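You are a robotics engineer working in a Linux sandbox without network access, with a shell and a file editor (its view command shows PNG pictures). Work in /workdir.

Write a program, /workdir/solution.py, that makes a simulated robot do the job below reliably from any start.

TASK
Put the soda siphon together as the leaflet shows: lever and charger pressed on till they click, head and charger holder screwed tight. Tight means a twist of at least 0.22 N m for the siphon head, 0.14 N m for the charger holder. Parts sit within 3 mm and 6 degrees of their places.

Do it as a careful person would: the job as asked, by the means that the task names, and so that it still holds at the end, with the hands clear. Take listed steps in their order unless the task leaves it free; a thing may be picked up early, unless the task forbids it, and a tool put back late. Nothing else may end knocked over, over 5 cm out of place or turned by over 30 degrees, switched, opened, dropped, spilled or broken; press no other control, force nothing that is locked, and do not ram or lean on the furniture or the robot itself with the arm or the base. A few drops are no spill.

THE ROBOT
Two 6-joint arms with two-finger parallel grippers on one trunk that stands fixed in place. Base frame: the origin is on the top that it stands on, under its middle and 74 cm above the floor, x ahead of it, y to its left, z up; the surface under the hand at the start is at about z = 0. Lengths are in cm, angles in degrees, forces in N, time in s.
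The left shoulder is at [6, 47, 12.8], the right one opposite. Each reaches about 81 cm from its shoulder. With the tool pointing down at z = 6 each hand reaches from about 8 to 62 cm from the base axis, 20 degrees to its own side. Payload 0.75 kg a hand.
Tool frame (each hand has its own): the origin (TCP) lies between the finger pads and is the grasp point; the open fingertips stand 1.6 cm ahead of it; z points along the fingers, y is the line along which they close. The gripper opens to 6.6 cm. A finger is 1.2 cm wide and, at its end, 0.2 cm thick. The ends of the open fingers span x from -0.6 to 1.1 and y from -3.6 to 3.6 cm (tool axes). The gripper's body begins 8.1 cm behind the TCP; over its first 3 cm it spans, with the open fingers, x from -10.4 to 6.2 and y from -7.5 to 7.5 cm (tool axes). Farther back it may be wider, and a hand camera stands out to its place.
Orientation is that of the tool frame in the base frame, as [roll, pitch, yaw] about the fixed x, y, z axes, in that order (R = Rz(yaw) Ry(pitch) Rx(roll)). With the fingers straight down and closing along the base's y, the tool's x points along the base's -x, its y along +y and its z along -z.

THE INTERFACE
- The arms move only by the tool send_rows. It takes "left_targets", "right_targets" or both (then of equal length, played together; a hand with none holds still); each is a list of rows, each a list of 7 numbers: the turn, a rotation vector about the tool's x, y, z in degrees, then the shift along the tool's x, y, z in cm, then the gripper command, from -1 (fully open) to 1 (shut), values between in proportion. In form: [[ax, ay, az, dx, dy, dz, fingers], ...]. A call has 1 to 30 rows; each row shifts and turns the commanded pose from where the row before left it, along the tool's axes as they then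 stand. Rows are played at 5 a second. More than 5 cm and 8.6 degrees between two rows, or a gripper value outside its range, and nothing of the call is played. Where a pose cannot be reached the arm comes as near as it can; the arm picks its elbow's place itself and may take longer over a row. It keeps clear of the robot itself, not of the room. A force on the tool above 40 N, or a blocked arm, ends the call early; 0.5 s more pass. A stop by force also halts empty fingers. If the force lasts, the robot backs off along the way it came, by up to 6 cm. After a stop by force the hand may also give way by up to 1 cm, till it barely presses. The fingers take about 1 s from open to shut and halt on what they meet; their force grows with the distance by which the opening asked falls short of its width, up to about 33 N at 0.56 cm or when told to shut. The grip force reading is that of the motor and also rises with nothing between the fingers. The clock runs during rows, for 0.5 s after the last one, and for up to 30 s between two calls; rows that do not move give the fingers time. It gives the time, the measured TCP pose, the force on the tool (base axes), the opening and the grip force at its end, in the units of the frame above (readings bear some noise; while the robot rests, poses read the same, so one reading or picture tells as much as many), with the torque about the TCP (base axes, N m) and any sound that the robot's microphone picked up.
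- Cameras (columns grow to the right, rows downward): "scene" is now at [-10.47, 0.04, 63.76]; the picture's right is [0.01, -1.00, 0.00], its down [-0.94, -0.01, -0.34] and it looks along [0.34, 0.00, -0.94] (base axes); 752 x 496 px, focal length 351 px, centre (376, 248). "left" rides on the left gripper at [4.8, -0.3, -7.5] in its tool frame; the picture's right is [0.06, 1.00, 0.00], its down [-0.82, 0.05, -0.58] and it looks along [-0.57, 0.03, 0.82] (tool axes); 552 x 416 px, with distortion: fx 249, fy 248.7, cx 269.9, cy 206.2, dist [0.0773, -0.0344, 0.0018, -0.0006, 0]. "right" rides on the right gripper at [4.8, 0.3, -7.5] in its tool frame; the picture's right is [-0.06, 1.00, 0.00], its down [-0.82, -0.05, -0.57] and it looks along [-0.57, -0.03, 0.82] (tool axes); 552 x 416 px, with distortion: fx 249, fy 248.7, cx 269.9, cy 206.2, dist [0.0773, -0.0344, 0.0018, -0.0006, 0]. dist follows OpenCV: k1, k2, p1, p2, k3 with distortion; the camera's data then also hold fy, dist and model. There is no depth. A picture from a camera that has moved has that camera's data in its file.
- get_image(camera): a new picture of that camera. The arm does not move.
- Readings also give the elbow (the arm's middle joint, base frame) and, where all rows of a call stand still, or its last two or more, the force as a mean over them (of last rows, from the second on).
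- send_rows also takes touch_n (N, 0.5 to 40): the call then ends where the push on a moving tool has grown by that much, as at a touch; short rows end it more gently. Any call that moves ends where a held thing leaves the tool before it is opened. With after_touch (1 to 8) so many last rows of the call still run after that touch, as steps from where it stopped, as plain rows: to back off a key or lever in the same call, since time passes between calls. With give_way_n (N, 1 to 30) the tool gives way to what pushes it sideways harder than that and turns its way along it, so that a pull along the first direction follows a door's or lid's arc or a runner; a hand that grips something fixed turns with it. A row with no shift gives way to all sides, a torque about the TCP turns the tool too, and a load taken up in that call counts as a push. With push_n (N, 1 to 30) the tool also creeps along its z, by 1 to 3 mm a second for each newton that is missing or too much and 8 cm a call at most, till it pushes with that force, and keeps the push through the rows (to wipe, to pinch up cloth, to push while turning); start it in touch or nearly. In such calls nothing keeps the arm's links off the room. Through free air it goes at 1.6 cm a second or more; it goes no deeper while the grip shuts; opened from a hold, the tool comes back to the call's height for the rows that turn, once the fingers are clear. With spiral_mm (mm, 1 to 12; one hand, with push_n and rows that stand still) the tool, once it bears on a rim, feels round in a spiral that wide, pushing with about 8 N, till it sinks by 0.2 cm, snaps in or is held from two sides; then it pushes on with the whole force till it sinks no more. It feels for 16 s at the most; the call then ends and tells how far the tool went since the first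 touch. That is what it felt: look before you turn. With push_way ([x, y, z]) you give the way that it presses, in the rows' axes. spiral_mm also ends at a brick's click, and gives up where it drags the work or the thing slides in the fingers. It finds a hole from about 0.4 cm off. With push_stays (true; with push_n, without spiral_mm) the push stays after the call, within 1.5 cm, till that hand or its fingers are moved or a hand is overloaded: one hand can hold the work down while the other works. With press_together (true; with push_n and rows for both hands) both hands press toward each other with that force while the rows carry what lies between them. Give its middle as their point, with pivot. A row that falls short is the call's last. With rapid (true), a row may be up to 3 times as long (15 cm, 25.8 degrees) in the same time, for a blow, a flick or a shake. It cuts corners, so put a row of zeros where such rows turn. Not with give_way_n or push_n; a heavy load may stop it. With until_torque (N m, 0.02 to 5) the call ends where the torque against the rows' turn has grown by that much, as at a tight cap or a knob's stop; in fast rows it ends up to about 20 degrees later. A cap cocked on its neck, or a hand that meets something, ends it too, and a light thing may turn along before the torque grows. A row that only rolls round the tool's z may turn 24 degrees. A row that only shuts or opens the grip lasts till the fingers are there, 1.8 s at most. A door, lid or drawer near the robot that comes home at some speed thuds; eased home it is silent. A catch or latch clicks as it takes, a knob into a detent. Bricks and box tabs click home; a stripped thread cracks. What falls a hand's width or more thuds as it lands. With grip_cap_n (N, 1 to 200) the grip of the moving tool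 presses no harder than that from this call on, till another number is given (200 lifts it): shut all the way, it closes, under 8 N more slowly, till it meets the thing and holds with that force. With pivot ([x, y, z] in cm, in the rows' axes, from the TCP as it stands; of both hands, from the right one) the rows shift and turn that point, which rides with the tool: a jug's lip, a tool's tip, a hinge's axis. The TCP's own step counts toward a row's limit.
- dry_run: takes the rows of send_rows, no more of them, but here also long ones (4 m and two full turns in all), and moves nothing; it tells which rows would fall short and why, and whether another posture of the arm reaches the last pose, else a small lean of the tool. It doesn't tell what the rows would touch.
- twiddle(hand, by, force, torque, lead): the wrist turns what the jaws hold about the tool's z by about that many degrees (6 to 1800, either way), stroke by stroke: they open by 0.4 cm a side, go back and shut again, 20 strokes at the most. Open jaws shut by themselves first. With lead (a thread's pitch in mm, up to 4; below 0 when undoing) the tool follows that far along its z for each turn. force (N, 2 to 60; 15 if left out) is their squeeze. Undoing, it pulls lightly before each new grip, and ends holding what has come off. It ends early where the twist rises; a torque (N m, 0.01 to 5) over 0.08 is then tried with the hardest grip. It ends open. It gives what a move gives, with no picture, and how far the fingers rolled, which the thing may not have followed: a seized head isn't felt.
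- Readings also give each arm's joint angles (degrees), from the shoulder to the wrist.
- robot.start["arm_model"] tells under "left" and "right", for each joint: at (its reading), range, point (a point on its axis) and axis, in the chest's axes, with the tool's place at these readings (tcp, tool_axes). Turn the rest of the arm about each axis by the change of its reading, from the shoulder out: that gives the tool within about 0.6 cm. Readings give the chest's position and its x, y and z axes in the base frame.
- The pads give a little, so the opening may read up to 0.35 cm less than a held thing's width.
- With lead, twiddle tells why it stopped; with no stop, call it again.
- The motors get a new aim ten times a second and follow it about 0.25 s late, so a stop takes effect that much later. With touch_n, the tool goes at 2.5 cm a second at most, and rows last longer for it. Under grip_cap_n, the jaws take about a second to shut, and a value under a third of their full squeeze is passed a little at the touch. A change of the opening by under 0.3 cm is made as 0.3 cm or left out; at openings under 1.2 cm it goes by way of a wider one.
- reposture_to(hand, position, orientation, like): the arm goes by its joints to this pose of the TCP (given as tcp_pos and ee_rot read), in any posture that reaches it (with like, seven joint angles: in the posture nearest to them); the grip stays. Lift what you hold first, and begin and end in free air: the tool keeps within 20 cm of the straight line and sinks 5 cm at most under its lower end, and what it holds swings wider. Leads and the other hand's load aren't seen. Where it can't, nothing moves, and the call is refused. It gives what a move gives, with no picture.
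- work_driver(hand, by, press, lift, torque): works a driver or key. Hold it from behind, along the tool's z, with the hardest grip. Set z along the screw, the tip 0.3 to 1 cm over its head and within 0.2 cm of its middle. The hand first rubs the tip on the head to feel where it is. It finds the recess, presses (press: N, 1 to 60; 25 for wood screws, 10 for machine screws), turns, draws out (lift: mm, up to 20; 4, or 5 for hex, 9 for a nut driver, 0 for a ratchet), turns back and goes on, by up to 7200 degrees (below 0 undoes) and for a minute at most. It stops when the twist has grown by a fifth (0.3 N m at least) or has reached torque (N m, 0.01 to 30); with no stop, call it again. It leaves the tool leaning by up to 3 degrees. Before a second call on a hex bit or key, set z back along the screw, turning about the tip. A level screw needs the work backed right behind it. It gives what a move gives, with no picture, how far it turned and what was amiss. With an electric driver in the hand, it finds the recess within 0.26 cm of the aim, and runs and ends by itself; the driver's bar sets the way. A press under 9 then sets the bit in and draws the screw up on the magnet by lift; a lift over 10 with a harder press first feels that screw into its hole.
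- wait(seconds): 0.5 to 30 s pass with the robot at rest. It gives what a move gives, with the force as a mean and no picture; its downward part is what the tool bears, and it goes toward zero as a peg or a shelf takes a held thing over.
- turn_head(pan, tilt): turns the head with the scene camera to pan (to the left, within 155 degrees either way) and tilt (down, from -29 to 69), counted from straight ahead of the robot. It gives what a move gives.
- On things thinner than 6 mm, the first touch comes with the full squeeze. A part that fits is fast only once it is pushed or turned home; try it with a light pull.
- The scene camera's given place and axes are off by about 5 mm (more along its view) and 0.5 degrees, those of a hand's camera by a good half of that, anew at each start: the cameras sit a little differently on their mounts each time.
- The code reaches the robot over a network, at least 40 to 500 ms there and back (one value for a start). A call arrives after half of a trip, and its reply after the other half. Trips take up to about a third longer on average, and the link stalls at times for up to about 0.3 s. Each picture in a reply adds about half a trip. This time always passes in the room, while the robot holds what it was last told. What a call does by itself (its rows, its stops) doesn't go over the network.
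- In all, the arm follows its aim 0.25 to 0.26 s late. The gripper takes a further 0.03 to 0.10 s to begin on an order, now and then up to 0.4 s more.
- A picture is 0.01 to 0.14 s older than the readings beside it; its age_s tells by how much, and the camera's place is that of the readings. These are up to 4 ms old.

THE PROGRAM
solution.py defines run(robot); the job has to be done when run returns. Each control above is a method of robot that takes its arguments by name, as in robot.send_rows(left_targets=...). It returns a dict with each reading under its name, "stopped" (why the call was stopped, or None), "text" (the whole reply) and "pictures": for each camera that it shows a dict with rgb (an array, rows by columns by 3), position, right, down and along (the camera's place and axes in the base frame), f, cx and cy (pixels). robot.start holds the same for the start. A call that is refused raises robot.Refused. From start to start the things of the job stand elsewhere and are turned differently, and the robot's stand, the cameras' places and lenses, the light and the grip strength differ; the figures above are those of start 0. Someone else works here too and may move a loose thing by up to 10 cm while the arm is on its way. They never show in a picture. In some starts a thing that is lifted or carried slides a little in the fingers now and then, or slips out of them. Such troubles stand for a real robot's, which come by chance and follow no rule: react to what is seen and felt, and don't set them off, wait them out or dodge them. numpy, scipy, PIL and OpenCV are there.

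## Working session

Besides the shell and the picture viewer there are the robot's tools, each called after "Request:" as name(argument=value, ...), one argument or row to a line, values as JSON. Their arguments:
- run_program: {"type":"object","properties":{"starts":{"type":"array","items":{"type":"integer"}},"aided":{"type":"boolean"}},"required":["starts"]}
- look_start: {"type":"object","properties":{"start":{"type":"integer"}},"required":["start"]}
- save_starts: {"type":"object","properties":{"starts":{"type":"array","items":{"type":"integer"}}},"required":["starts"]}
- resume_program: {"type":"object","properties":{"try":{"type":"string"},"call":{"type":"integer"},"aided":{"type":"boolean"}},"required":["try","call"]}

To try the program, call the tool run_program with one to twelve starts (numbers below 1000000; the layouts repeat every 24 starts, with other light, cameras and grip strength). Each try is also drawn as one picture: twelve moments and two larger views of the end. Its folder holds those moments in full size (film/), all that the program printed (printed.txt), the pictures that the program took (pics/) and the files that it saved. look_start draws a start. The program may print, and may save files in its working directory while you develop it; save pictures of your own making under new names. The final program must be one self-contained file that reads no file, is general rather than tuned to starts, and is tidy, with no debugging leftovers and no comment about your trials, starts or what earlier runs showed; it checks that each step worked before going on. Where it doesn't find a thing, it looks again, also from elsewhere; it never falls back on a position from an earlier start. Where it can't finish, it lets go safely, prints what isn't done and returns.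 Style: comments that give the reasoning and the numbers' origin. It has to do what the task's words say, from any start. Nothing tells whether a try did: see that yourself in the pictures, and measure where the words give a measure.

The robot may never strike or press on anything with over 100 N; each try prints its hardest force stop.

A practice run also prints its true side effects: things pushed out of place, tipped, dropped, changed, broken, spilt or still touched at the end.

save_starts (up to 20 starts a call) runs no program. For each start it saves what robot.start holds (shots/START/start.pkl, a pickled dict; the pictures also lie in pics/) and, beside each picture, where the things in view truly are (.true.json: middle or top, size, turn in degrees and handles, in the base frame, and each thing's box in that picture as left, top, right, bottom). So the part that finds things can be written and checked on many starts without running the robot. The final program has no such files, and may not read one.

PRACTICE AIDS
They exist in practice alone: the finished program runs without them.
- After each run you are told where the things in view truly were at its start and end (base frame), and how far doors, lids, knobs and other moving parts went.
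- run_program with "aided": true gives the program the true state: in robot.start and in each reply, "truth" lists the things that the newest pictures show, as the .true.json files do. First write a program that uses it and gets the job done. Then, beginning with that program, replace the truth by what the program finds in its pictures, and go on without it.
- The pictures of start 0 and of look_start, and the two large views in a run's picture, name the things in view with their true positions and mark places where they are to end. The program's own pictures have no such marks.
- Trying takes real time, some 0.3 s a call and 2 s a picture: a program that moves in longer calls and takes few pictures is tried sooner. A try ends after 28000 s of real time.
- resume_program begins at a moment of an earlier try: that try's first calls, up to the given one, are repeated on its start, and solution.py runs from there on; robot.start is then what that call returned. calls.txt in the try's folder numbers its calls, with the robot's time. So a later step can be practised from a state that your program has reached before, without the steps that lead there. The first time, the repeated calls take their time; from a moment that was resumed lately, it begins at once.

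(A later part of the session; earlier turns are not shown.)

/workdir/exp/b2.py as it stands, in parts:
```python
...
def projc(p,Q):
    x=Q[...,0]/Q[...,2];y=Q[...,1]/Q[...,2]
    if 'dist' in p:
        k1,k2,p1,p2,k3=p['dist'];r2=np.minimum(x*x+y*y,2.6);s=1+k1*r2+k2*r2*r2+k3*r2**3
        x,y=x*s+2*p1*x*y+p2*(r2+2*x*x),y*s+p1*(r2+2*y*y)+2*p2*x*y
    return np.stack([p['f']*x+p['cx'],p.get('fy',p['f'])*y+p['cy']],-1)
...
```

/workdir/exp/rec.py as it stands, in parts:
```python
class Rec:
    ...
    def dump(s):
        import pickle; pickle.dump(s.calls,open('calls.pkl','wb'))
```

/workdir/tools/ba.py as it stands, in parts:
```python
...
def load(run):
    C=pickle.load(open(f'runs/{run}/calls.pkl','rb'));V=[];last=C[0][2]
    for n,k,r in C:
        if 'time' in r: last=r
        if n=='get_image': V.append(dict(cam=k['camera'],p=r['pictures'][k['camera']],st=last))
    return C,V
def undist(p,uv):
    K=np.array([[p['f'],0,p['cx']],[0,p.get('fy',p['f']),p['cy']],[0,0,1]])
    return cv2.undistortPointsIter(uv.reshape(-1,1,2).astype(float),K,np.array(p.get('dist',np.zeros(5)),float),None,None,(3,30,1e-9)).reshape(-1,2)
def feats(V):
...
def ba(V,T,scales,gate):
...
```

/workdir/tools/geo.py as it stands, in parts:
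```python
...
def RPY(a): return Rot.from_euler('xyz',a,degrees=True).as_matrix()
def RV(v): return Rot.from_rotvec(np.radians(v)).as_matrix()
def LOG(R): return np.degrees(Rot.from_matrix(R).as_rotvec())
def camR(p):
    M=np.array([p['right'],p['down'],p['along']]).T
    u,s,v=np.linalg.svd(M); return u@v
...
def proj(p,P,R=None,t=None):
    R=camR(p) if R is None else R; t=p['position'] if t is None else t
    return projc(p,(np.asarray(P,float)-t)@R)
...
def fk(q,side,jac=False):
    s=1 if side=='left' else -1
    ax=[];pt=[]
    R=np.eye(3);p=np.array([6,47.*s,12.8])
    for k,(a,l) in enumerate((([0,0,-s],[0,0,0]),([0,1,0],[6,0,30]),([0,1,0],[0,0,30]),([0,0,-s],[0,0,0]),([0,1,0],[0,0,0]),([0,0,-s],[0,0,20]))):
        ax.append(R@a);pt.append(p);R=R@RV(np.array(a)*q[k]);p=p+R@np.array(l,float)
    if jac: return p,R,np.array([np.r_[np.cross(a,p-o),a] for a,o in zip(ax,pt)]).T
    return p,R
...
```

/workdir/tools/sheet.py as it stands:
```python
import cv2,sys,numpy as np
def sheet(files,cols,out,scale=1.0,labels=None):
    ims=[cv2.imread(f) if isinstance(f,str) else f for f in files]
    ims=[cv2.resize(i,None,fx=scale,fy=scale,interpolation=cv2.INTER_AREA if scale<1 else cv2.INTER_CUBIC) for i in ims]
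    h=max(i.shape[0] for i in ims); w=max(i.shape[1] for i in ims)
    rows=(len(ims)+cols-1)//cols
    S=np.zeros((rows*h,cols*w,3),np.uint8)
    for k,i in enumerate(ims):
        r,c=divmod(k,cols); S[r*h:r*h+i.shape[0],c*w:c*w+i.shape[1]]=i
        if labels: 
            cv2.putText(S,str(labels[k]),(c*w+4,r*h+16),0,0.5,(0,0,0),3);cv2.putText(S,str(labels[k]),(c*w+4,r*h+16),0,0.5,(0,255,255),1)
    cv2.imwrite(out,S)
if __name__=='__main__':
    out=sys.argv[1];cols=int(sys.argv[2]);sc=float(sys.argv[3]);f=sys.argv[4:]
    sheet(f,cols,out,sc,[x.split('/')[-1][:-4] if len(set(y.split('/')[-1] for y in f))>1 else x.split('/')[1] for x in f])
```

```bash
cd /workdir; cat > tools/gauge.py <<'E'
import sys,pickle
sys.path.insert(0,'tools')
from geo import *
from ba import undist
from scipy.optimize import least_squares
def gauge(run):
    V,X,cnt,truth=pickle.load(open(f'runs/{run}/ba.pkl','rb'))
    T={o['name']:np.array(o['centre']) for o in truth}
    obs=[]
    for v in V:
        if v['n']<35: continue
        p=v['p'];hsv=cv2.cvtColor(p['rgb'],cv2.COLOR_RGB2HSV).astype(int);H,S,Vv=hsv.transpose(2,0,1)
        for name,P,m,rad in(('g',T['gasket'],((H<8)|(H>172))&(S>130)&(Vv>50),1.4),('n',T['neck tube']+[0,0,2.4],(S<50)&(Vv>150),1.4),('b',T['soda siphon bottle']+[0,0,7.7],(Vv<60),1.15)):
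            Q=(P-v['t'])@v['R']
            if Q[2]<6 or abs(Q[:2]/Q[2]).max()>.9: continue
            u=proj(p,P,v['R'],v['t']);r=rad*p['f']/Q[2]
            if name!='g':
                if (v['t']-P)[2]/np.linalg.norm(v['t']-P)<.85: continue
                if name=='n': m=Vv<110;r*=.5
            n,lab,st,c=cv2.connectedComponentsWithStats(m.astype(np.uint8))
            for k in range(1,n):
                if np.linalg.norm(c[k]-u)<p['f']*1.3/Q[2] and 1.4*r<max(st[k,2:4])<2.7*r and st[k,4]>r*r:
                    h=cv2.convexHull(np.argwhere(lab==k)[:,::-1].astype(np.float32));M=cv2.moments(h)
                    obs.append((name,P,v,np.array([M['m10'],M['m01']])/M['m00']))
    pl=X[(abs(X[:,2])<1.2)&(cnt>=5)&(abs(X[:,1])<45)&(X[:,0]>-12)&(X[:,0]<60)]
    def res(x):
        A=RV(x[:3]);r=[]
        for name,P,v,u in obs: r+=list(proj(v['p'],P,A@v['R'],x[6]*A@v['t']+x[3:6])-u)
        return np.r_[r,((x[6]*pl@A.T+x[3:6])[:,2])*8]
    s=least_squares(res,[0,0,0,0,0,0,1],loss='cauchy');x=s.x
    print(run,x,len(obs),[sum(o[0]==k for o in obs) for k in 'gnb'],len(pl),'med',np.median(abs(s.fun[:2*len(obs)])),np.median(abs(s.fun[2*len(obs):]))/8)
    for v in V: v['R']=RV(x[:3])@v['R'];v['t']=x[6]*RV(x[:3])@v['t']+x[3:6]
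    pickle.dump(V,open(f'runs/{run}/ba2.pkl','wb'));return V
if __name__=='__main__':
  for run in sys.argv[1:]:
    V=gauge(run)
    if run!=sys.argv[1]: continue
    for v in V:
        if v['n']<35: continue
        dR=v['R']@camR(v['p']).T
        if v['cam']=='scene': print('scene',LOG(dR),v['t']-v['p']['position']);continue
        h=v['cam'];p=np.array(v['st'][h+'_tcp_pos']);R=RPY(v['st'][h+'_ee_rot'])
        tp=v['t']+dR@(p-v['p']['position'])
        print(h[0],np.array(v['st'][h+'_joint angles'])[[0,1,3,4,5,6]].round().astype(int),'rot w',LOG(dR).round(1),'tool',(R.T@LOG(dR)).round(1),'tcp',tp-p)
E
python3 tools/gauge.py 007_start11 007_start21 007_start13
```

```text
007_start11 [ 0.49 -1.16  2.78  2.07 -0.91 -0.41  0.98] 6 [0, 0, 6] 53 med 0.13715955668369872 0.3402542227861997
scene [-0.21  1.11  3.85] [ 2.51 -2.29 -0.56]
scene [-0.34  1.13  3.75] [ 2.56 -1.97 -0.51]
scene [-0.02  1.14  3.81] [ 2.41 -1.93 -0.47]
scene [-0.44  1.14  3.84] [ 2.4  -2.36 -0.53]
scene [-0.19  1.04  3.83] [ 2.46 -2.28 -0.63]
l [ 78   2  79   0  99 104] rot w [ 1.6 -5.9  1.7] tool [ 1.1 -6.  -1.6] tcp [ 1.16 -1.15 -0.58]
l [83  8 79 -1 93 93] rot w [ 0.9 -6.1  0.8] tool [ 0.1 -6.1 -0.8] tcp [ 1.21 -1.33 -0.49]
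l [ 64 -13  93   0 100  49] rot w [ 3.2 -5.3  1.6] tool [-4.4 -4.3 -1.6] tcp [ 0.54 -0.55 -0.71]
l [ 96 -18 100  -1  99  88] rot w [-0.7 -5.9  1.5] tool [-0.1 -6.  -1.6] tcp [ 1.06 -2.24 -0.37]
l [ 83 -52 140 -30  56  84] rot w [ 1.3 -6.5  0.6] tool [-1.3 -5.5  3.5] tcp [-0.11 -1.55  0.37]
l [136 -55 147 -68  56 111] rot w [-5.  -4.9  0.5] tool [ 1.4 -5.8  3.7] tcp [-0.96 -2.5   1.24]
l [102 -50 135 -14  74 132] rot w [-1.1 -6.4  1.2] tool [ 4.1 -5.   1.3] tcp [ 0.63 -2.44  0.24]
l [ 80 -26 120   8  42  40] rot w [ 1.2 -6.5  0.2] tool [-3.7 -3.1  4.5] tcp [ 0.28 -1.3  -0.83]
l [ 87  -7 100   0  87  68] rot w [ 0.4 -6.1  0.1] tool [-2.3 -5.6 -0.1] tcp [ 1.01 -1.62 -0.4 ]
l [ 79 -53 152 -58  23  57] rot w [ 1.9 -6.5 -0.6] tool [-1.8 -1.7  6.3] tcp [-1.27 -1.68 -0.16]
l [89  2 86 -1 92 17] rot w [ 0.2 -6.   0.8] tool [-5.8 -1.7 -0.8] tcp [ 1.13 -1.65 -0.54]
l [ 55 -44 129  -9  52  -1] rot w [ 4.4 -5.2  1. ] tool [-5.5  0.8  4.1] tcp [-0.31 -0.4  -0.54]
l [ 69 -34 134   1  35  35] rot w [ 2.7 -6.1 -0.7] tool [-3.5 -2.1  5.2] tcp [-0.42 -1.05 -0.73]
l [113 -45 143 -67  36  89] rot w [-2.4 -6.2 -0.3] tool [-0.7 -3.9  5.4] tcp [-0.99 -2.16  0.52]
l [ 72 -41 119   0 102  46] rot w [ 2.  -5.5  1.9] tool [-4.2 -4.1 -1.8] tcp [ 0.53 -1.14 -0.47]
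l [111 -33 134 -74  49  85] rot w [-1.9 -6.2 -0.7] tool [-1.1 -4.6  4.5] tcp [-1.14 -2.21  0.9 ]
l [ 82 -20 108  -1  92  34] rot w [ 1.  -5.9  0.6] tool [-5.1 -3.2 -0.6] tcp [ 0.82 -1.34 -0.5 ]
l [108 -36 122 -22  54  50] rot w [-2.1 -6.1  1. ] tool [-3.7 -4.2  3.4] tcp [ 0.57 -2.34  0.15]
l [ 85 -34 115  -1  99  71] rot w [ 0.5 -5.9  1.5] tool [-1.9 -5.7 -1.5] tcp [ 0.8  -1.7  -0.42]
l [ 72  -4 102  10  38   3] rot w [ 2.3 -6.2 -0.5] tool [-4.4 -0.1  4.9] tcp [ 0.05 -0.71 -1.1 ]
l [92  7 77 -1 97 35] rot w [-0.3 -6.   1.3] tool [-4.8 -3.6 -1.3] tcp [ 1.28 -1.62 -0.54]
l [ 56 -16 102   0  95 -22] rot w [ 4.1 -4.7  1. ] tool [-5.5  3.  -1. ] tcp [ 0.18 -0.06 -0.74]
l [ 88  20  51   0 109  48] rot w [ 0.1 -5.6  2.9] tool [-3.7 -4.2 -2.9] tcp [ 1.32 -1.4  -0.6 ]
l [74  2 90  0 89 44] rot w [ 1.9 -5.8  0.2] tool [-4.5 -4.1 -0.3] tcp [ 0.86 -0.85 -0.64]
l [72  2 90  0 89 42] rot w [ 2.2 -5.8  0.2] tool [-4.8 -3.9 -0.3] tcp [ 0.75 -0.74 -0.67]
l [74  2 90  0 88 44] rot w [ 2.  -5.8  0.2] tool [-4.6 -4.  -0.3] tcp [ 0.83 -0.83 -0.63]
l [74 -2 95  0 88 43] rot w [ 2.  -5.8  0.1] tool [-4.6 -4.  -0.2] tcp [ 0.79 -0.83 -0.65]
l [74  0 91  0 88 44] rot w [ 2.  -5.8  0.3] tool [-4.6 -4.  -0.3] tcp [ 0.87 -0.85 -0.65]
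l [74  0 88  0 92 44] rot w [ 1.9 -5.8  0.7] tool [-4.6 -4.  -0.7] tcp [ 0.89 -0.84 -0.66]
l [74  0 90  0 88 44] rot w [ 2.  -5.8  0.4] tool [-4.6 -4.  -0.3] tcp [ 0.84 -0.83 -0.64]
l [75  3 87 -2 94 45] rot w [ 1.9 -5.7  0.4] tool [-4.5 -3.9 -0.8] tcp [ 0.84 -0.85 -0.55]
l [74  2 90  0 89 44] rot w [ 1.9 -5.7  0.1] tool [-4.5 -4.  -0.3] tcp [ 0.82 -0.81 -0.62]
l [72  2 90  4 90 42] rot w [ 2.2 -5.7  0.2] tool [-4.7 -3.8 -0.5] tcp [ 0.8  -0.76 -0.8 ]
l [74  2 91  0 88 44] rot w [ 2.  -5.7  0.2] tool [-4.6 -4.  -0.3] tcp [ 0.8  -0.82 -0.64]
l [74  2 91  0 88 49] rot w [ 1.9 -5.8  0.1] tool [-4.2 -4.4 -0.2] tcp [ 0.85 -0.83 -0.64]
l [74  2 91  0 88 44] rot w [ 1.9 -5.8  0.1] tool [-4.6 -4.  -0.2] tcp [ 0.83 -0.81 -0.64]
r [77  4 89  4 62 16] rot w [-0.8  0.4  1.5] tool [-0.5  1.1 -1.2] tcp [ 1.27  0.12 -1.28]
r [ 92  -2  99 -11  60 119] rot w [ 0.1 -0.2  1.7] tool [-0.1  0.6 -1.6] tcp [ 1.51 -0.71 -1.17]
r [ 77  -6  86   0 100  -6] rot w [-0.9 -0.8  0.7] tool [ 1.   0.8 -0.7] tcp [ 2.46  0.19 -1.16]
r [110 -59 160 -72  80 124] rot w [ 2.9 -0.2  4.1] tool [-4.9  0.8  1. ] tcp [ 3.24  0.94 -0.19]
r [100 -34 124  -8  66 130] rot w [ 0.  -0.2  1.2] tool [ 0.1  0.3 -1.2] tcp [ 2.67 -0.48 -1.09]
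r [ 75  14  69   0  97 112] rot w [-1.  -1.5  0.9] tool [-0.2 -1.8 -0.9] tcp [ 1.35 -0.41 -1.43]
r [ 81  -7  88  -1  98 136] rot w [-1.1 -1.3  0.7] tool [-0.5 -1.6 -0.7] tcp [ 2.15 -0.47 -1.09]
r [70  5 89  7 62 52] rot w [-1.   0.1  1.4] tool [ 0.7  0.9 -1.3] tcp [ 1.21  0.14 -1.56]
r [ 95 -19 104  -1  95   9] rot w [-0.2 -1.   1. ] tool [ 1.   0.1 -1. ] tcp [ 3.05 -0.24 -0.99]
r [78 -6 91  0 94 25] rot w [-0.7 -0.9  0.9] tool [ 1.2  0.  -0.9] tcp [ 2.51 -0.07 -1.16]
r [ 68 -56 127   4  83 110] rot w [-0.9  0.2  0.6] tool [ 1.  -0.2 -0.5] tcp [ 3.45 -0.2  -1.18]
r [ 74  19  55   0 106  81] rot w [-0.9 -1.3  0.5] tool [ 0.8 -1.4 -0.5] tcp [ 1.49 -0.14 -1.46]
r [76 12 76  0 93 43] rot w [-0.8 -1.2  1. ] tool [ 1.3 -0.6 -1. ] tcp [ 1.71 -0.18 -1.25]
r [ 79  11  69   0 101 -23] rot w [-1.  -0.9  0.7] tool [ 0.7  1.1 -0.7] tcp [ 1.74  0.16 -1.27]
r [79  4 88  0 90 24] rot w [-0.7 -1.1  1.1] tool [ 1.3 -0.  -1.1] tcp [ 2.05 -0.16 -1.16]
r [ 48 -28 110   0  97  53] rot w [-1.8 -0.7  0.9] tool [ 1.7 -0.9 -0.9] tcp [ 3.22 -0.01 -1.18]
r [74 -2 85  0 96 81] rot w [-1.  -1.3  0.8] tool [ 0.8 -1.4 -0.8] tcp [ 2.16 -0.21 -1.31]
r [ 76  -4  97   0  87 -29] rot w [-1.1 -0.8  1.2] tool [ 0.5  1.2 -1.2] tcp [ 2.2   0.17 -1.13]
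r [ 74  -1  79   0 101  81] rot w [-1.  -1.3  0.6] tool [ 0.8 -1.4 -0.6] tcp [ 2.18 -0.16 -1.34]
r [75  5 76  0 99 86] rot w [-0.9 -1.4  0.8] tool [ 0.7 -1.5 -0.8] tcp [ 1.86 -0.29 -1.34]
r [ 82 -18 111 -10  64  44] rot w [ 0.1 -0.   1.6] tool [-0.7  0.1 -1.5] tcp [ 2.33  0.13 -1.04]
r [ 85 -13 104  -1  89  40] rot w [-0.5 -1.1  1.1] tool [ 1.1 -0.5 -1.1] tcp [ 2.75 -0.29 -1.09]
r [91  2 84 -1 93  0] rot w [-0.4 -0.9  1. ] tool [ 0.8  0.4 -1. ] tcp [ 2.16 -0.33 -1.05]
r [ 64 -32 120   0  91  79] rot w [-1.3 -1.2  1.1] tool [ 1.  -1.5 -1.1] tcp [ 3.19 -0.34 -1.15]
r [74  0 92  0 88 44] rot w [-0.9 -1.1  1.1] tool [ 1.3 -0.5 -1.1] tcp [ 2.13 -0.12 -1.23]
r [72  1 91  0 88 42] rot w [-1.  -1.1  1.1] tool [ 1.4 -0.4 -1.1] tcp [ 2.1  -0.06 -1.23]
r [74  1 91  0 88 44] rot w [-0.9 -1.1  1.1] tool [ 1.3 -0.5 -1.1] tcp [ 2.14 -0.14 -1.21]
r [75  4 87  0 89 45] rot w [-0.9 -1.   1.1] tool [ 1.3 -0.4 -1.1] tcp [ 2.02 -0.13 -1.19]
r [74  2 91  0 88 44] rot w [-0.9 -1.2  1.2] tool [ 1.4 -0.6 -1.1] tcp [ 2.09 -0.18 -1.21]
r [74  2 88  0 92 44] rot w [-0.9 -1.1  1. ] tool [ 1.4 -0.5 -1. ] tcp [ 2.12 -0.11 -1.22]
r [74  2 91  0 88 44] rot w [-0.9 -1.1  1.1] tool [ 1.3 -0.5 -1.1] tcp [ 2.11 -0.12 -1.19]
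r [74 -1 94  1 83 44] rot w [-0.9 -0.9  1.2] tool [ 1.2 -0.2 -1.2] tcp [ 2.08 -0.12 -1.23]
r [74  0 92  0 88 44] rot w [-0.9 -1.   1.1] tool [ 1.3 -0.4 -1.1] tcp [ 2.18 -0.16 -1.19]
r [72  1 91  4 90 42] rot w [-1.2 -1.1  1.1] tool [ 1.6 -0.3 -1. ] tcp [ 2.11 -0.14 -1.29]
r [74  1 91  0 88 44] rot w [-0.9 -1.   1.1] tool [ 1.3 -0.4 -1.1] tcp [ 2.14 -0.12 -1.19]
r [74  1 91  0 88 39] rot w [-0.9 -1.   1.1] tool [ 1.3 -0.3 -1.1] tcp [ 2.14 -0.1  -1.21]
r [74  1 91  0 88 44] rot w [-0.9 -1.1  1.1] tool [ 1.3 -0.5 -1.1] tcp [ 2.13 -0.11 -1.2 ]
007_start21 [-0.42 -1.37  0.7   0.96 -0.41 -0.4   1.03] 8 [0, 1, 7] 39 med 0.16245526043846326 0.5286358965111315
007_start13 [-0.18 -0.51  0.59  0.72 -0.59 -0.73  1.03] 25 [10, 7, 8] 22 med 0.18466833846997588 0.13210178717995857
```

```bash
cd /workdir; cat > tools/kinfit.py <<'E'
import sys,pickle
sys.path.insert(0,'tools')
from geo import *
from scipy.optimize import least_squares
def qof(st,h):
    q=np.array(st[h+'_joint angles'])[[0,1,3,4,5,6]]
    p,R,J=fk(q,h,True);e=np.r_[(np.array(st[h+'_tcp_pos'])-np.array(st['chest position'])*0-p)/.01,np.radians(LOG(RPY(st[h+'_ee_rot'])@R.T))/np.radians(.04)]
    W=np.r_[[1/.01]*3,[1/np.radians(.04)]*3][:,None]*J
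    return q+np.degrees(np.linalg.lstsq(np.r_[W,np.eye(6)/np.radians(.03)],np.r_[e,np.zeros(6)],rcond=None)[0])
def tau(q,h):
    # gravity torques (N m) from point masses
    s=1 if h=='left' else -1
    R=np.eye(3);p=np.zeros(3);ax=[];pt=[];Rs=[]
    for k,(a,l) in enumerate((([0,0,-s],[0,0,0]),([0,1,0],[6,0,30]),([0,1,0],[0,0,30]),([0,0,-s],[0,0,0]),([0,1,0],[0,0,0]),([0,0,-s],[0,0,20]))):
        ax.append(R@a);pt.append(p);R=R@RV(np.array(a)*q[k]);p=p+R@np.array(l,float);Rs.append(R)
    M=[(1,.79,pt[1]+Rs[1]@[2,0,20.6]),(2,.32,pt[2]+Rs[2]@[0,0,10.6]),(3,.41,pt[2]+Rs[2]@[0,0,25.1]),(4,.12,pt[4]+Rs[4]@[0,0,4.7]),(5,.55,pt[4]+Rs[5]@[-.8,0,10.5])]
    return np.array([sum(ax[j]@np.cross(c-pt[j],[0,0,-9.81*m])/100 for k,m,c in M if k>=j) for j in range(6)])
def fit(run,mode):
    V=[v for v in pickle.load(open(f'runs/{run}/ba.pkl','rb'))[0] if v['n']>=45]
    for v in V:
        if v['cam']=='scene': continue
        h=v['cam'];v['q']=qof(v['st'],h);v['tau']=tau(v['q'],h)
        p,R=fk(v['q'],h);v['mt']=R.T@(v['p']['position']-p);v['mR']=R.T@camR(v['p'])
    M={h:(np.mean([v['mt'] for v in V if v['cam']==h],0),Rot.from_matrix([v['mR'] for v in V if v['cam']==h]).mean().as_matrix()) for h in('left','right')}
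    def res(x):
        A=RV(x[:3]);r=[];pr=[]
        for v in V:
            Rt=A@v['R'];tt=x[6]*A@v['t']+x[3:6]
            if v['cam']=='scene': pr+=list(LOG(Rt@camR(v['p']).T)/.5/2.2)+list((tt-v['p']['position'])/.5/2.2);continue
            h=v['cam'];y=x[7:31] if h=='left' else x[31:55]
            p,R=fk(v['q']+y[:6]+y[6:12]*v['tau'],h)
            if mode==2: p=p+y[18:21]
            r+=list(LOG(Rt@(R@RV(y[12:15])@M[h][1]).T)/.1)+list((tt-p-R@(M[h][0]+y[15:18]))/.05)
        S=np.r_[[4]*6,np.array([1e-3,1,2,3,5,5])*(1 if mode else 1e-4),[.3]*3,[.3]*3,[1]*6]
        return np.r_[r,pr,x[7:]/np.r_[S,S]]
    x0=np.zeros(55);x0[6]=1
    s=least_squares(res,x0,loss='soft_l1');x=s.x;n=sum(v['cam']!='scene' for v in V);r=s.fun[:6*n].reshape(n,6)
    print(run,mode,'G',x[:7],'rms deg',np.sqrt((r[:,:3]**2).mean(0))*.1,'cm',np.sqrt((r[:,3:]**2).mean(0))*.05,'cost',round(s.cost))
    for y in(x[7:31],x[31:55]): print('   off',y[:6],'sag',y[6:12],'mount',y[12:18],y[18:21])
    return V,x,r,M
if __name__=='__main__':
  for run in sys.argv[1:]:
    for mode in(0,1,2): V,x,r,M=fit(run,mode)
  print(M)
E
python3 tools/kinfit.py 007_start11 007_start21 007_start13
```

```text
007_start11 0 G [ 0.57 -2.04 -0.83  1.34  0.56 -0.58  1.  ] rms deg [0.06 0.09 0.07] cm [0.05 0.07 0.08] cost 138
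   off [ 2.43  0.46 -0.07 -7.06 -0.19 -0.67] sag [ 0.  0.  0. -0. -0. -0.] mount [ 0.14 -0.01  0.01  0.12 -0.12 -0.2 ] [0. 0. 0.]
   off [ 0.8   1.03 -0.49 -2.16  0.1   3.34] sag [ 0. -0.  0. -0. -0. -0.] mount [-0.3  -0.18  0.03 -0.1  -0.33  0.16] [0. 0. 0.]
007_start11 1 G [ 0.53 -2.08 -0.86  1.4   0.51 -0.58  1.  ] rms deg [0.06 0.08 0.06] cm [0.05 0.06 0.06] cost 119
   off [ 2.46  0.34 -3.09 -7.07 -0.01 -0.69] sag [-0.    0.03  0.85 -0.08 -0.83 -1.48] mount [ 0.11 -0.02  0.01  0.07 -0.13 -0.09] [-0. -0. -0.]
   off [ 0.77  1.07 -2.5  -2.19  0.17  3.34] sag [ 0.   -0.02  0.61 -0.16 -0.86 -0.11] mount [-0.29 -0.19  0.03 -0.11 -0.33  0.16] [0. 0. 0.]
007_start11 2 G [ 0.33 -2.15 -0.96  1.12  0.46 -0.7   0.99] rms deg [0.06 0.08 0.06] cm [0.04 0.04 0.04] cost 85
   off [ 2.51 -0.09 -1.34 -7.09 -0.12 -0.73] sag [ 0.    0.03  0.43 -0.19 -0.45 -2.7 ] mount [ 0.15 -0.05  0.01  0.09 -0.09 -0.11] [-0.28 -0.27 -0.41]
   off [ 0.57  0.47 -0.6  -2.3  -0.03  3.25] sag [ 0.    0.01  0.3   0.45 -0.44 -0.16] mount [-0.31 -0.21  0.03 -0.14 -0.36  0.33] [-0.51  0.44  0.09]
007_start21 0 G [-0.71 -1.95  0.65  1.26 -0.67 -0.    1.  ] rms deg [0.08 0.11 0.08] cm [0.06 0.07 0.09] cost 150
   off [ 1.05  0.43 -0.06 -3.07 -0.2   1.97] sag [-0. -0.  0.  0. -0.  0.] mount [-0.15 -0.02  0.   -0.17 -0.12 -0.06] [ 0. -0.  0.]
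   off [ 1.    0.49 -0.65 -3.15  0.9  -2.32] sag [ 0. -0. -0. -0. -0. -0.] mount [ 0.32 -0.28 -0.02 -0.03  0.12 -0.47] [0. 0. 0.]
007_start21 1 G [-0.74 -2.01  0.63  1.34 -0.72  0.07  0.99] rms deg [0.09 0.11 0.08] cm [0.06 0.06 0.08] cost 135
   off [ 1.09  0.47 -2.72 -3.14  0.05  1.97] sag [-0.    0.    0.71  0.31 -0.81 -0.5 ] mount [-0.12 -0.03  0.   -0.22 -0.14  0.03] [-0. -0. -0.]
   off [ 0.99  0.67 -0.68 -3.22  0.91 -2.31] sag [ 0.   -0.04  0.02 -0.36 -0.44 -1.4 ] mount [ 0.31 -0.26 -0.02 -0.04  0.12 -0.53] [0. 0. 0.]
007_start21 2 G [-0.77 -2.08  0.81  1.63 -1.17  0.55  0.99] rms deg [0.08 0.1  0.07] cm [0.06 0.05 0.06] cost 112
   off [ 0.85  0.17 -1.22 -3.18 -0.1   1.92] sag [-0.    0.01  0.38  0.36 -0.45 -0.91] mount [-0.12 -0.07 -0.   -0.21 -0.1   0.05] [ 0.04 -0.67  0.43]
   off [ 1.1   0.05  0.47 -3.29  0.94 -2.38] sag [-0.   -0.03 -0.16 -0.28 -0.26 -0.73] mount [ 0.3  -0.27 -0.02 -0.05  0.11 -0.54] [ 0.35 -0.06  0.28]
007_start13 0 G [-0.34 -0.6   0.74 -0.09 -0.38 -0.72  1.03] rms deg [0.05 0.09 0.06] cm [0.04 0.04 0.04] cost 93
   off [ 0.98 -0.12  0.51 -3.19  2.11  0.84] sag [ 0.  0. -0. -0. -0. -0.] mount [ 0.24  0.15 -0.02  0.1   0.18 -0.41] [ 0. -0.  0.]
   off [-0.13  0.15 -0.25  1.4   1.71 -6.96] sag [ 0. -0.  0. -0.  0.  0.] mount [-0.04  0.4  -0.01  0.52 -0.04 -0.59] [0. 0. 0.]
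007_start13 1 G [-0.38 -0.62  0.73 -0.07 -0.41 -0.66  1.03] rms deg [0.05 0.08 0.06] cm [0.04 0.03 0.04] cost 86
   off [ 1.   -0.14 -0.36 -3.2   2.2   0.85] sag [-0.    0.    0.23 -0.16 -0.51 -1.71] mount [ 0.25  0.16 -0.02  0.09  0.18 -0.41] [-0. -0. -0.]
   off [-0.12  0.29 -0.27  1.39  1.79 -6.94] sag [-0.   -0.03 -0.02 -0.32  0.09  0.32] mount [-0.03  0.39 -0.01  0.52 -0.04 -0.64] [0. 0. 0.]
007_start13 2 G [-0.51 -0.65  0.46  0.52 -0.68 -0.88  1.03] rms deg [0.05 0.07 0.06] cm [0.04 0.03 0.04] cost 77
   off [ 1.25 -0.3   0.21 -3.21  2.19  0.83] sag [ 0.   -0.    0.08 -0.28 -0.42 -2.54] mount [ 0.27  0.15 -0.02  0.09  0.18 -0.42] [ 0.77 -0.35 -0.4 ]
   off [-0.49 -0.18  1.23  1.3   1.71 -7.04] sag [ 0.   -0.   -0.3   0.21  0.51  0.58] mount [-0.05  0.39 -0.01  0.5  -0.06 -0.54] [ 0.28  0.04 -0.1 ]
{'left': (array([ 4.81, -0.35, -7.49]), array([[ 0.06, -0.82, -0.57],
       [ 1.  ,  0.05,  0.04],
       [-0.  , -0.58,  0.82]])), 'right': (array([ 4.79,  0.32, -7.52]), array([[-0.06, -0.82, -0.58],
       [ 1.  , -0.05, -0.03],
       [-0.  , -0.58,  0.82]]))}
```

```bash
cd /workdir; cat > tools/epi.py <<'E'
import sys,pickle,time,os
sys.path.insert(0,'tools')
from geo import *
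from ba import load,feats
from kinfit import qof,tau
from scipy.optimize import least_squares
def prep(run):
    f=f'runs/{run}/epi.pkl'
    if os.path.exists(f): return pickle.load(open(f,'rb'))
    C,V=load(run);V=[v for v in V if v['cam']!='scene'];feats(V);M={}
    for i,a in enumerate(V):
        h=a['cam'];a['q']=qof(a['st'],h);a['tau']=tau(a['q'],h);p,R=fk(a['q'],h);a['mt']=R.T@(a['p']['position']-p);a['mR']=R.T@camR(a['p'])
        for j in range(i):
            b=V[j];S=a['d']@b['d'].T
            m=S.argmax(1);s1=S.max(1);back=S.argmax(0);S[np.arange(len(m)),m]=0;s2=S.max(1)
            ok=(back[m]==np.arange(len(m)))&(np.sqrt(np.maximum(2-2*s1,0))<.78*np.sqrt(2-2*s2))
            M[i,j]=(np.where(ok)[0],m[ok])
    for v in V: del v['d']
    out=(V,M,C[0][2]['truth']);pickle.dump(out,open(f,'wb'));return out
def poses(V,x,idx,mount):
    R=[];t=[]
    for i in idx:
        v=V[i];h=v['cam'];y=x[:len(x)//2] if h=='left' else x[len(x)//2:]
        q=v['q']+y[:6]
        if len(y)>12: q=q+np.r_[0,y[12:17]]*v['tau']
        p,A=fk(q,h)
        if len(y)>17: p=p+y[17:20]
        R.append(A@RV(y[6:9])@mount[h][1]);t.append(p+A@(mount[h][0]+y[9:12]))
    return np.array(R),np.array(t)
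def cal(V,M,idx,n=12,x0=None):
    mount={h:(np.mean([v['mt'] for v in V if v['cam']==h],0),Rot.from_matrix([v['mR'] for v in V if v['cam']==h]).mean().as_matrix()) for h in('left','right')}
    I=[];J=[];A=[];B=[]
    for a,i in enumerate(idx):
        for b,j in enumerate(idx):
            if (i,j) in M and np.linalg.norm(V[i]['t']-V[j]['t'])>4:
                k,l=M[i,j];I+=[a]*len(k);J+=[b]*len(k);A.append(V[i]['b'][k]);B.append(V[j]['b'][l])
    I=np.array(I);J=np.array(J);A=np.concatenate(A);B=np.concatenate(B)
    S=np.tile(np.r_[2,.8,.8,4,2,4,.3,.3,.3,.3,.3,.3,.3,.5,1,1,1,.5,.5,.5][:n],2)
    def err(x):
        R,t=poses(V,x,idx,mount);u=np.einsum('nij,nj->ni',R[I],A);w=np.einsum('nij,nj->ni',R[J],B);d=t[I]-t[J]
        nu=np.cross(d,u);nw=np.cross(d,w);return 250*(nu*w).sum(1)/np.sqrt((nu*nu).sum(1)+(nw*nw).sum(1))
    x=np.zeros(2*n) if x0 is None else x0
    for sc in(20,10,5,3,2,1,.7,.5,.5,.5,.5,.5):
        e=err(x);Jm=np.array([(err(x+1e-4*d)-e)/1e-4 for d in np.eye(2*n)]).T
        w=1/(1+(e/sc/1.5)**2)**2/sc**2*.3
        H=Jm.T@(Jm*w[:,None])+np.diag(1/S**2);x=x-np.linalg.solve(H,Jm.T@(w*e)+x/S**2)
    return x,mount,e,np.sqrt(np.diag(np.linalg.inv(H)))
def check(V,x,mount,truth):
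    T={o['name']:np.array(o['centre']) for o in truth};R,t=poses(V,x,range(len(V)),mount);out={}
    for v,Rv,tv in zip(V,R,t):
        p=v['p'];H,S,Vv=cv2.cvtColor(p['rgb'],cv2.COLOR_RGB2HSV).astype(int).transpose(2,0,1)
        for name,P,m,rad in(('g',T['gasket'],((H<8)|(H>172))&(S>130)&(Vv>50),1.4),('b',T['soda siphon bottle']+[0,0,7.7],(Vv<70),1.1)):
            Q=(P-tv)@Rv
            if Q[2]<6 or abs(Q[:2]/Q[2]).max()>.9: continue
            u=proj(p,P,Rv,tv);r=rad*p['f']/Q[2]
            if (tv-P)[2]/np.linalg.norm(tv-P)<.6: continue
            n,lab,st,c=cv2.connectedComponentsWithStats(m.astype(np.uint8))
            for k in range(1,n):
                if name=='g' and np.linalg.norm(c[k]-u)<p['f']*1.3/Q[2] and 1.7*r<max(st[k,2:4])<2.7*r and st[k,4]>1.8*r*r:
                    Mo=cv2.moments(cv2.convexHull(np.argwhere(lab==k)[:,::-1].astype(np.float32)))
                    from ba import undist
                    d=Rv@np.r_[undist(p,np.array([Mo['m10'],Mo['m01']])/Mo['m00'])[0],1];X=tv+d*(P[2]-tv[2])/d[2]
                    out.setdefault(name+v['cam'],[]).append((X-P)[:2])
    for k,o in out.items(): print('      ',k,len(o),'mean',np.median(o,0),'sd',1.48*np.median(abs(o-np.median(o,0)),0))
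if __name__=='__main__':
  for run in sys.argv[1:]:
    V,M,truth=prep(run);full=list(range(27))+list(range(39,66))
    for n in(12,17,20):
        x,mount,e,sd=cal(V,M,full,n);print(run,n,len(e),(abs(e)<1).sum(),np.median(abs(e[abs(e)<2])).round(3));print('  ',x[:n]);print('  ',x[n:]);check(V,x,mount,truth)
        if n==12: xf=x;print('   sd',sd)
    for k in range(3):
        idx=list(range(k,26,3))+list(range(39+k,65,3));x,mount,e,sd=cal(V,M,idx);print('  sub',(abs(e)<1).sum(),x-xf);check(V,x,mount,truth)
E
time python3 tools/epi.py 007_start11 007_start21 007_start13
```

```text
007_start11 12 58650 32589 0.218
   [ 2.84  0.12  0.28 -7.03 -0.27 -0.63  0.16 -0.17  0.01  0.13 -0.12 -0.08]
   [ 1.02  0.1   0.41 -2.08 -0.22  3.17 -0.21 -0.13  0.04 -0.18 -0.3   0.38]
       gleft 27 mean [-0.42  0.32] sd [0.03 0.02]
       gright 2 mean [-0.53  0.2 ] sd [0.08 0.03]
   sd [0.01 0.02 0.01 0.01 0.01 0.3  0.01 0.02 0.3  0.01 0.03 0.01 0.02 0.02 0.02 0.01 0.02 0.3  0.01 0.02 0.3  0.01 0.03 0.01]
007_start11 17 58650 32741 0.204
   [ 2.69  0.34 -0.91 -7.05 -0.18 -0.64  0.13 -0.14  0.02  0.09 -0.14  0.02 -0.01  0.28  0.33 -0.2  -0.56]
   [ 0.82  0.57 -0.42 -2.09 -0.27  3.17 -0.18 -0.18  0.04 -0.15 -0.28  0.36 -0.03  0.2   0.03 -0.33 -0.28]
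       gleft 27 mean [-0.33  0.3 ] sd [0.03 0.04]
       gright 3 mean [-0.41  0.16] sd [0.03 0.01]
007_start11 20 58650 32817 0.202
   [ 2.45  0.08 -0.48 -7.07 -0.18 -0.65  0.17 -0.13  0.01  0.08 -0.1  -0.05  0.01  0.21  0.16 -0.21 -1.63 -0.06 -0.23 -0.23]
   [ 0.75  0.51 -0.15 -2.07 -0.32  3.15 -0.21 -0.16  0.04 -0.18 -0.31  0.45 -0.01  0.19  0.3  -0.23  0.75  0.07  0.23  0.23]
       gleft 27 mean [-0.32  0.25] sd [0.02 0.04]
       gright 3 mean [-0.4   0.17] sd [0.01 0.06]
  sub 2183 [-0.11  0.21  0.03 -0.03 -0.07 -0.    0.02  0.05  0.01 -0.04 -0.07 -0.22 -0.06  0.21 -0.15 -0.01 -0.06  0.17  0.04 -0.03  0.    0.02  0.   -0.04]
       gleft 27 mean [-0.37  0.3 ] sd [0.02 0.04]
       gright 3 mean [-0.45  0.22] sd [0.   0.04]
  sub 4654 [ 0.07 -0.07 -0.03 -0.03 -0.04  0.03 -0.04  0.02 -0.    0.01  0.   -0.02  0.02 -0.08  0.11 -0.05 -0.04  0.06  0.02  0.05 -0.   -0.01  0.03 -0.11]
       gleft 27 mean [-0.38  0.26] sd [0.03 0.04]
       gright 2 mean [-0.47  0.23] sd [0.1  0.02]
  sub 2057 [-0.13 -0.31  0.21 -0.04  0.01 -0.02  0.02  0.13  0.   -0.07 -0.03  0.03 -0.14  0.05  0.43 -0.06 -0.44 -0.09  0.01  0.04 -0.    0.01  0.02 -0.33]
       gleft 27 mean [-0.33  0.42] sd [0.03 0.02]
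       gright 3 mean [-0.44  0.23] sd [0.04 0.16]
007_start21 12 41630 21982 0.211
   [ 1.38  0.03  0.08 -3.06 -0.14  2.12 -0.    0.01 -0.01 -0.22 -0.06 -0.03]
   [ 1.33 -0.27 -0.07 -3.4   0.87 -2.47  0.34 -0.17 -0.03 -0.13  0.14 -0.35]
       gleft 1 mean [-0.2   0.35] sd [0. 0.]
   sd [0.02 0.02 0.02 0.01 0.01 0.3  0.01 0.02 0.3  0.01 0.03 0.01 0.02 0.03 0.03 0.02 0.02 0.3  0.02 0.02 0.3  0.01 0.03 0.02]
007_start21 17 41630 22039 0.201
   [ 1.26  0.2  -0.39 -3.07 -0.08  2.13 -0.01  0.01 -0.01 -0.23 -0.06 -0.   -0.01  0.1   0.1  -0.13 -0.91]
   [ 1.27  0.32  0.57 -3.45  0.94 -2.41  0.32 -0.18 -0.03 -0.12  0.13 -0.34 -0.04 -0.32  0.24  0.57 -0.07]
       gleft 1 mean [-0.18  0.32] sd [0. 0.]
007_start21 20 41630 22064 0.198
   [ 1.1   0.09 -0.22 -3.06 -0.1   2.13  0.    0.05 -0.01 -0.26 -0.05 -0.01  0.01  0.09  0.13 -0.11 -1.09  0.   -0.22 -0.  ]
   [ 1.14  0.05  0.77 -3.45  0.98 -2.44  0.29 -0.16 -0.02 -0.14  0.11 -0.34 -0.01 -0.31  0.34  0.51  0.15 -0.    0.22  0.  ]
       gleft 1 mean [-0.13  0.12] sd [0. 0.]
  sub 1964 [-0.04  0.08 -0.02 -0.05 -0.03 -0.   -0.02  0.01  0.   -0.02 -0.03 -0.09 -0.12  0.16 -0.15 -0.02  0.04 -0.06 -0.15 -0.08  0.01  0.06 -0.11 -0.06]
       gleft 1 mean [-0.21  0.34] sd [0. 0.]
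  sub 2972 [-0.1  -0.03  0.05  0.04 -0.08 -0.   -0.06 -0.08  0.01  0.07 -0.07  0.07 -0.04  0.13 -0.16  0.06  0.06 -0.02 -0.04  0.03  0.   -0.01 -0.02  0.01]
       gleft 1 mean [-0.17  0.36] sd [0. 0.]
  sub 1229 [ 0.13 -0.17  0.09 -0.06 -0.02 -0.12 -0.02 -0.08  0.    0.06 -0.03  0.11  0.21 -0.16  0.2  -0.06  0.02  0.11 -0.06 -0.    0.   -0.04 -0.05 -0.04]
       gleft 1 mean [-0.13  0.43] sd [0. 0.]
007_start13 12 46643 26462 0.203
   [ 1.06 -0.42  0.73 -3.15  2.08  0.82  0.23  0.15 -0.02  0.05  0.14 -0.27]
   [-0.15  0.01 -0.15  1.49  1.75 -7.03  0.    0.4  -0.04  0.5  -0.01 -0.55]
       gleft 5 mean [-0.89  0.32] sd [0.05 0.01]
       gright 35 mean [-0.84  0.23] sd [0.02 0.03]
   sd [0.02 0.02 0.02 0.01 0.01 0.3  0.01 0.02 0.3  0.01 0.03 0.01 0.02 0.03 0.03 0.01 0.02 0.3  0.01 0.02 0.3  0.01 0.03 0.02]
007_start13 17 46643 26478 0.183
   [ 1.02 -0.   -0.15 -3.16  2.22  0.87  0.22  0.12 -0.02  0.07  0.13 -0.25 -0.04  0.14  0.06 -0.26 -2.49]
   [-0.25 -0.05 -0.88  1.46  1.86 -7.08  0.    0.4  -0.04  0.5  -0.02 -0.61  0.01  0.22 -0.02 -0.3  -0.29]
       gleft 5 mean [-0.78  0.1 ] sd [0.04 0.07]
       gright 35 mean [-0.75  0.16] sd [0.02 0.03]
007_start13 20 46643 26481 0.183
   [ 0.96 -0.05 -0.05 -3.18  2.23  0.87  0.23  0.1  -0.02  0.07  0.14 -0.28 -0.04  0.11 -0.04 -0.28 -2.95 -0.04 -0.02 -0.14]
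   [-0.22  0.   -0.78  1.48  1.81 -7.09 -0.    0.41 -0.04  0.49 -0.02 -0.54  0.01  0.21  0.12 -0.19  0.08  0.05  0.02  0.14]
       gleft 5 mean [-0.77  0.12] sd [0.02 0.06]
       gright 35 mean [-0.74  0.17] sd [0.02 0.02]
  sub 3356 [-0.07  0.08 -0.05 -0.02 -0.03  0.01 -0.08 -0.08  0.01  0.02 -0.1  -0.01  0.   -0.02  0.1  -0.08 -0.07  0.01  0.02 -0.02 -0.   -0.01  0.01 -0.03]
       gleft 5 mean [-0.82  0.24] sd [0.04 0.02]
       gright 36 mean [-0.78  0.22] sd [0.02 0.02]
  sub 2583 [ 0.01 -0.21  0.15  0.06 -0.07 -0.    0.04 -0.09 -0.    0.03  0.01  0.12  0.02  0.   -0.09 -0.    0.13  0.05  0.02  0.07 -0.   -0.02  0.04  0.01]
       gleft 5 mean [-0.92  0.29] sd [0.03 0.06]
       gright 35 mean [-0.88  0.23] sd [0.02 0.04]
  sub 1098 [-0.07  0.01 -0.06 -0.01 -0.05  0.01 -0.12  0.06  0.    0.03 -0.06  0.11 -0.08  0.25 -0.13 -0.   -0.05 -0.02  0.04 -0.17  0.    0.09 -0.01  0.01]
       gleft 5 mean [-0.85  0.3 ] sd [0.01 0.03]
       gright 36 mean [-0.76  0.26] sd [0.02 0.03]
real	1m17.943s
user	1m49.564s
sys	0m1.305s
```

```bash
cd /workdir; cat > /tmp/t.py <<'E'
import sys
sys.path.insert(0,'tools')
from epi import *
from sheet import sheet
V,M,truth=prep('007_start13');full=list(range(27))+list(range(39,66))
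x,mount,e,sd=cal(V,M,full,17);R,t=poses(V,x,range(len(V)),mount)
X,Y=np.meshgrid(np.arange(36,-6,-.1),np.arange(30,-30,-.1),indexing='ij');G=np.stack([X,Y,0*X],-1)
ims=[]
for i in(0,3,8,27,41,44,50,66,60):
    p=V[i]['p'];Q=(G-t[i])@R[i];uv=projc(p,Q).astype(np.float32);uv[(Q[...,2]<3)|(abs(Q[...,:2]/Q[...,2:]).max(-1)>1.3)]=-5
    g=np.log(cv2.remap(cv2.cvtColor(p['rgb'],cv2.COLOR_RGB2GRAY).astype(np.float32),uv,None,cv2.INTER_LINEAR)+10)
    g=cv2.GaussianBlur(g,(0,0),1)-cv2.GaussianBlur(g,(0,0),5)
    ims.append(cv2.cvtColor(np.clip(128+g*5000,0,255).astype(np.uint8),cv2.COLOR_GRAY2BGR))
sheet(ims,3,'view/a.png')
E
python3 /tmp/t.py
```

```text
(no output)
```

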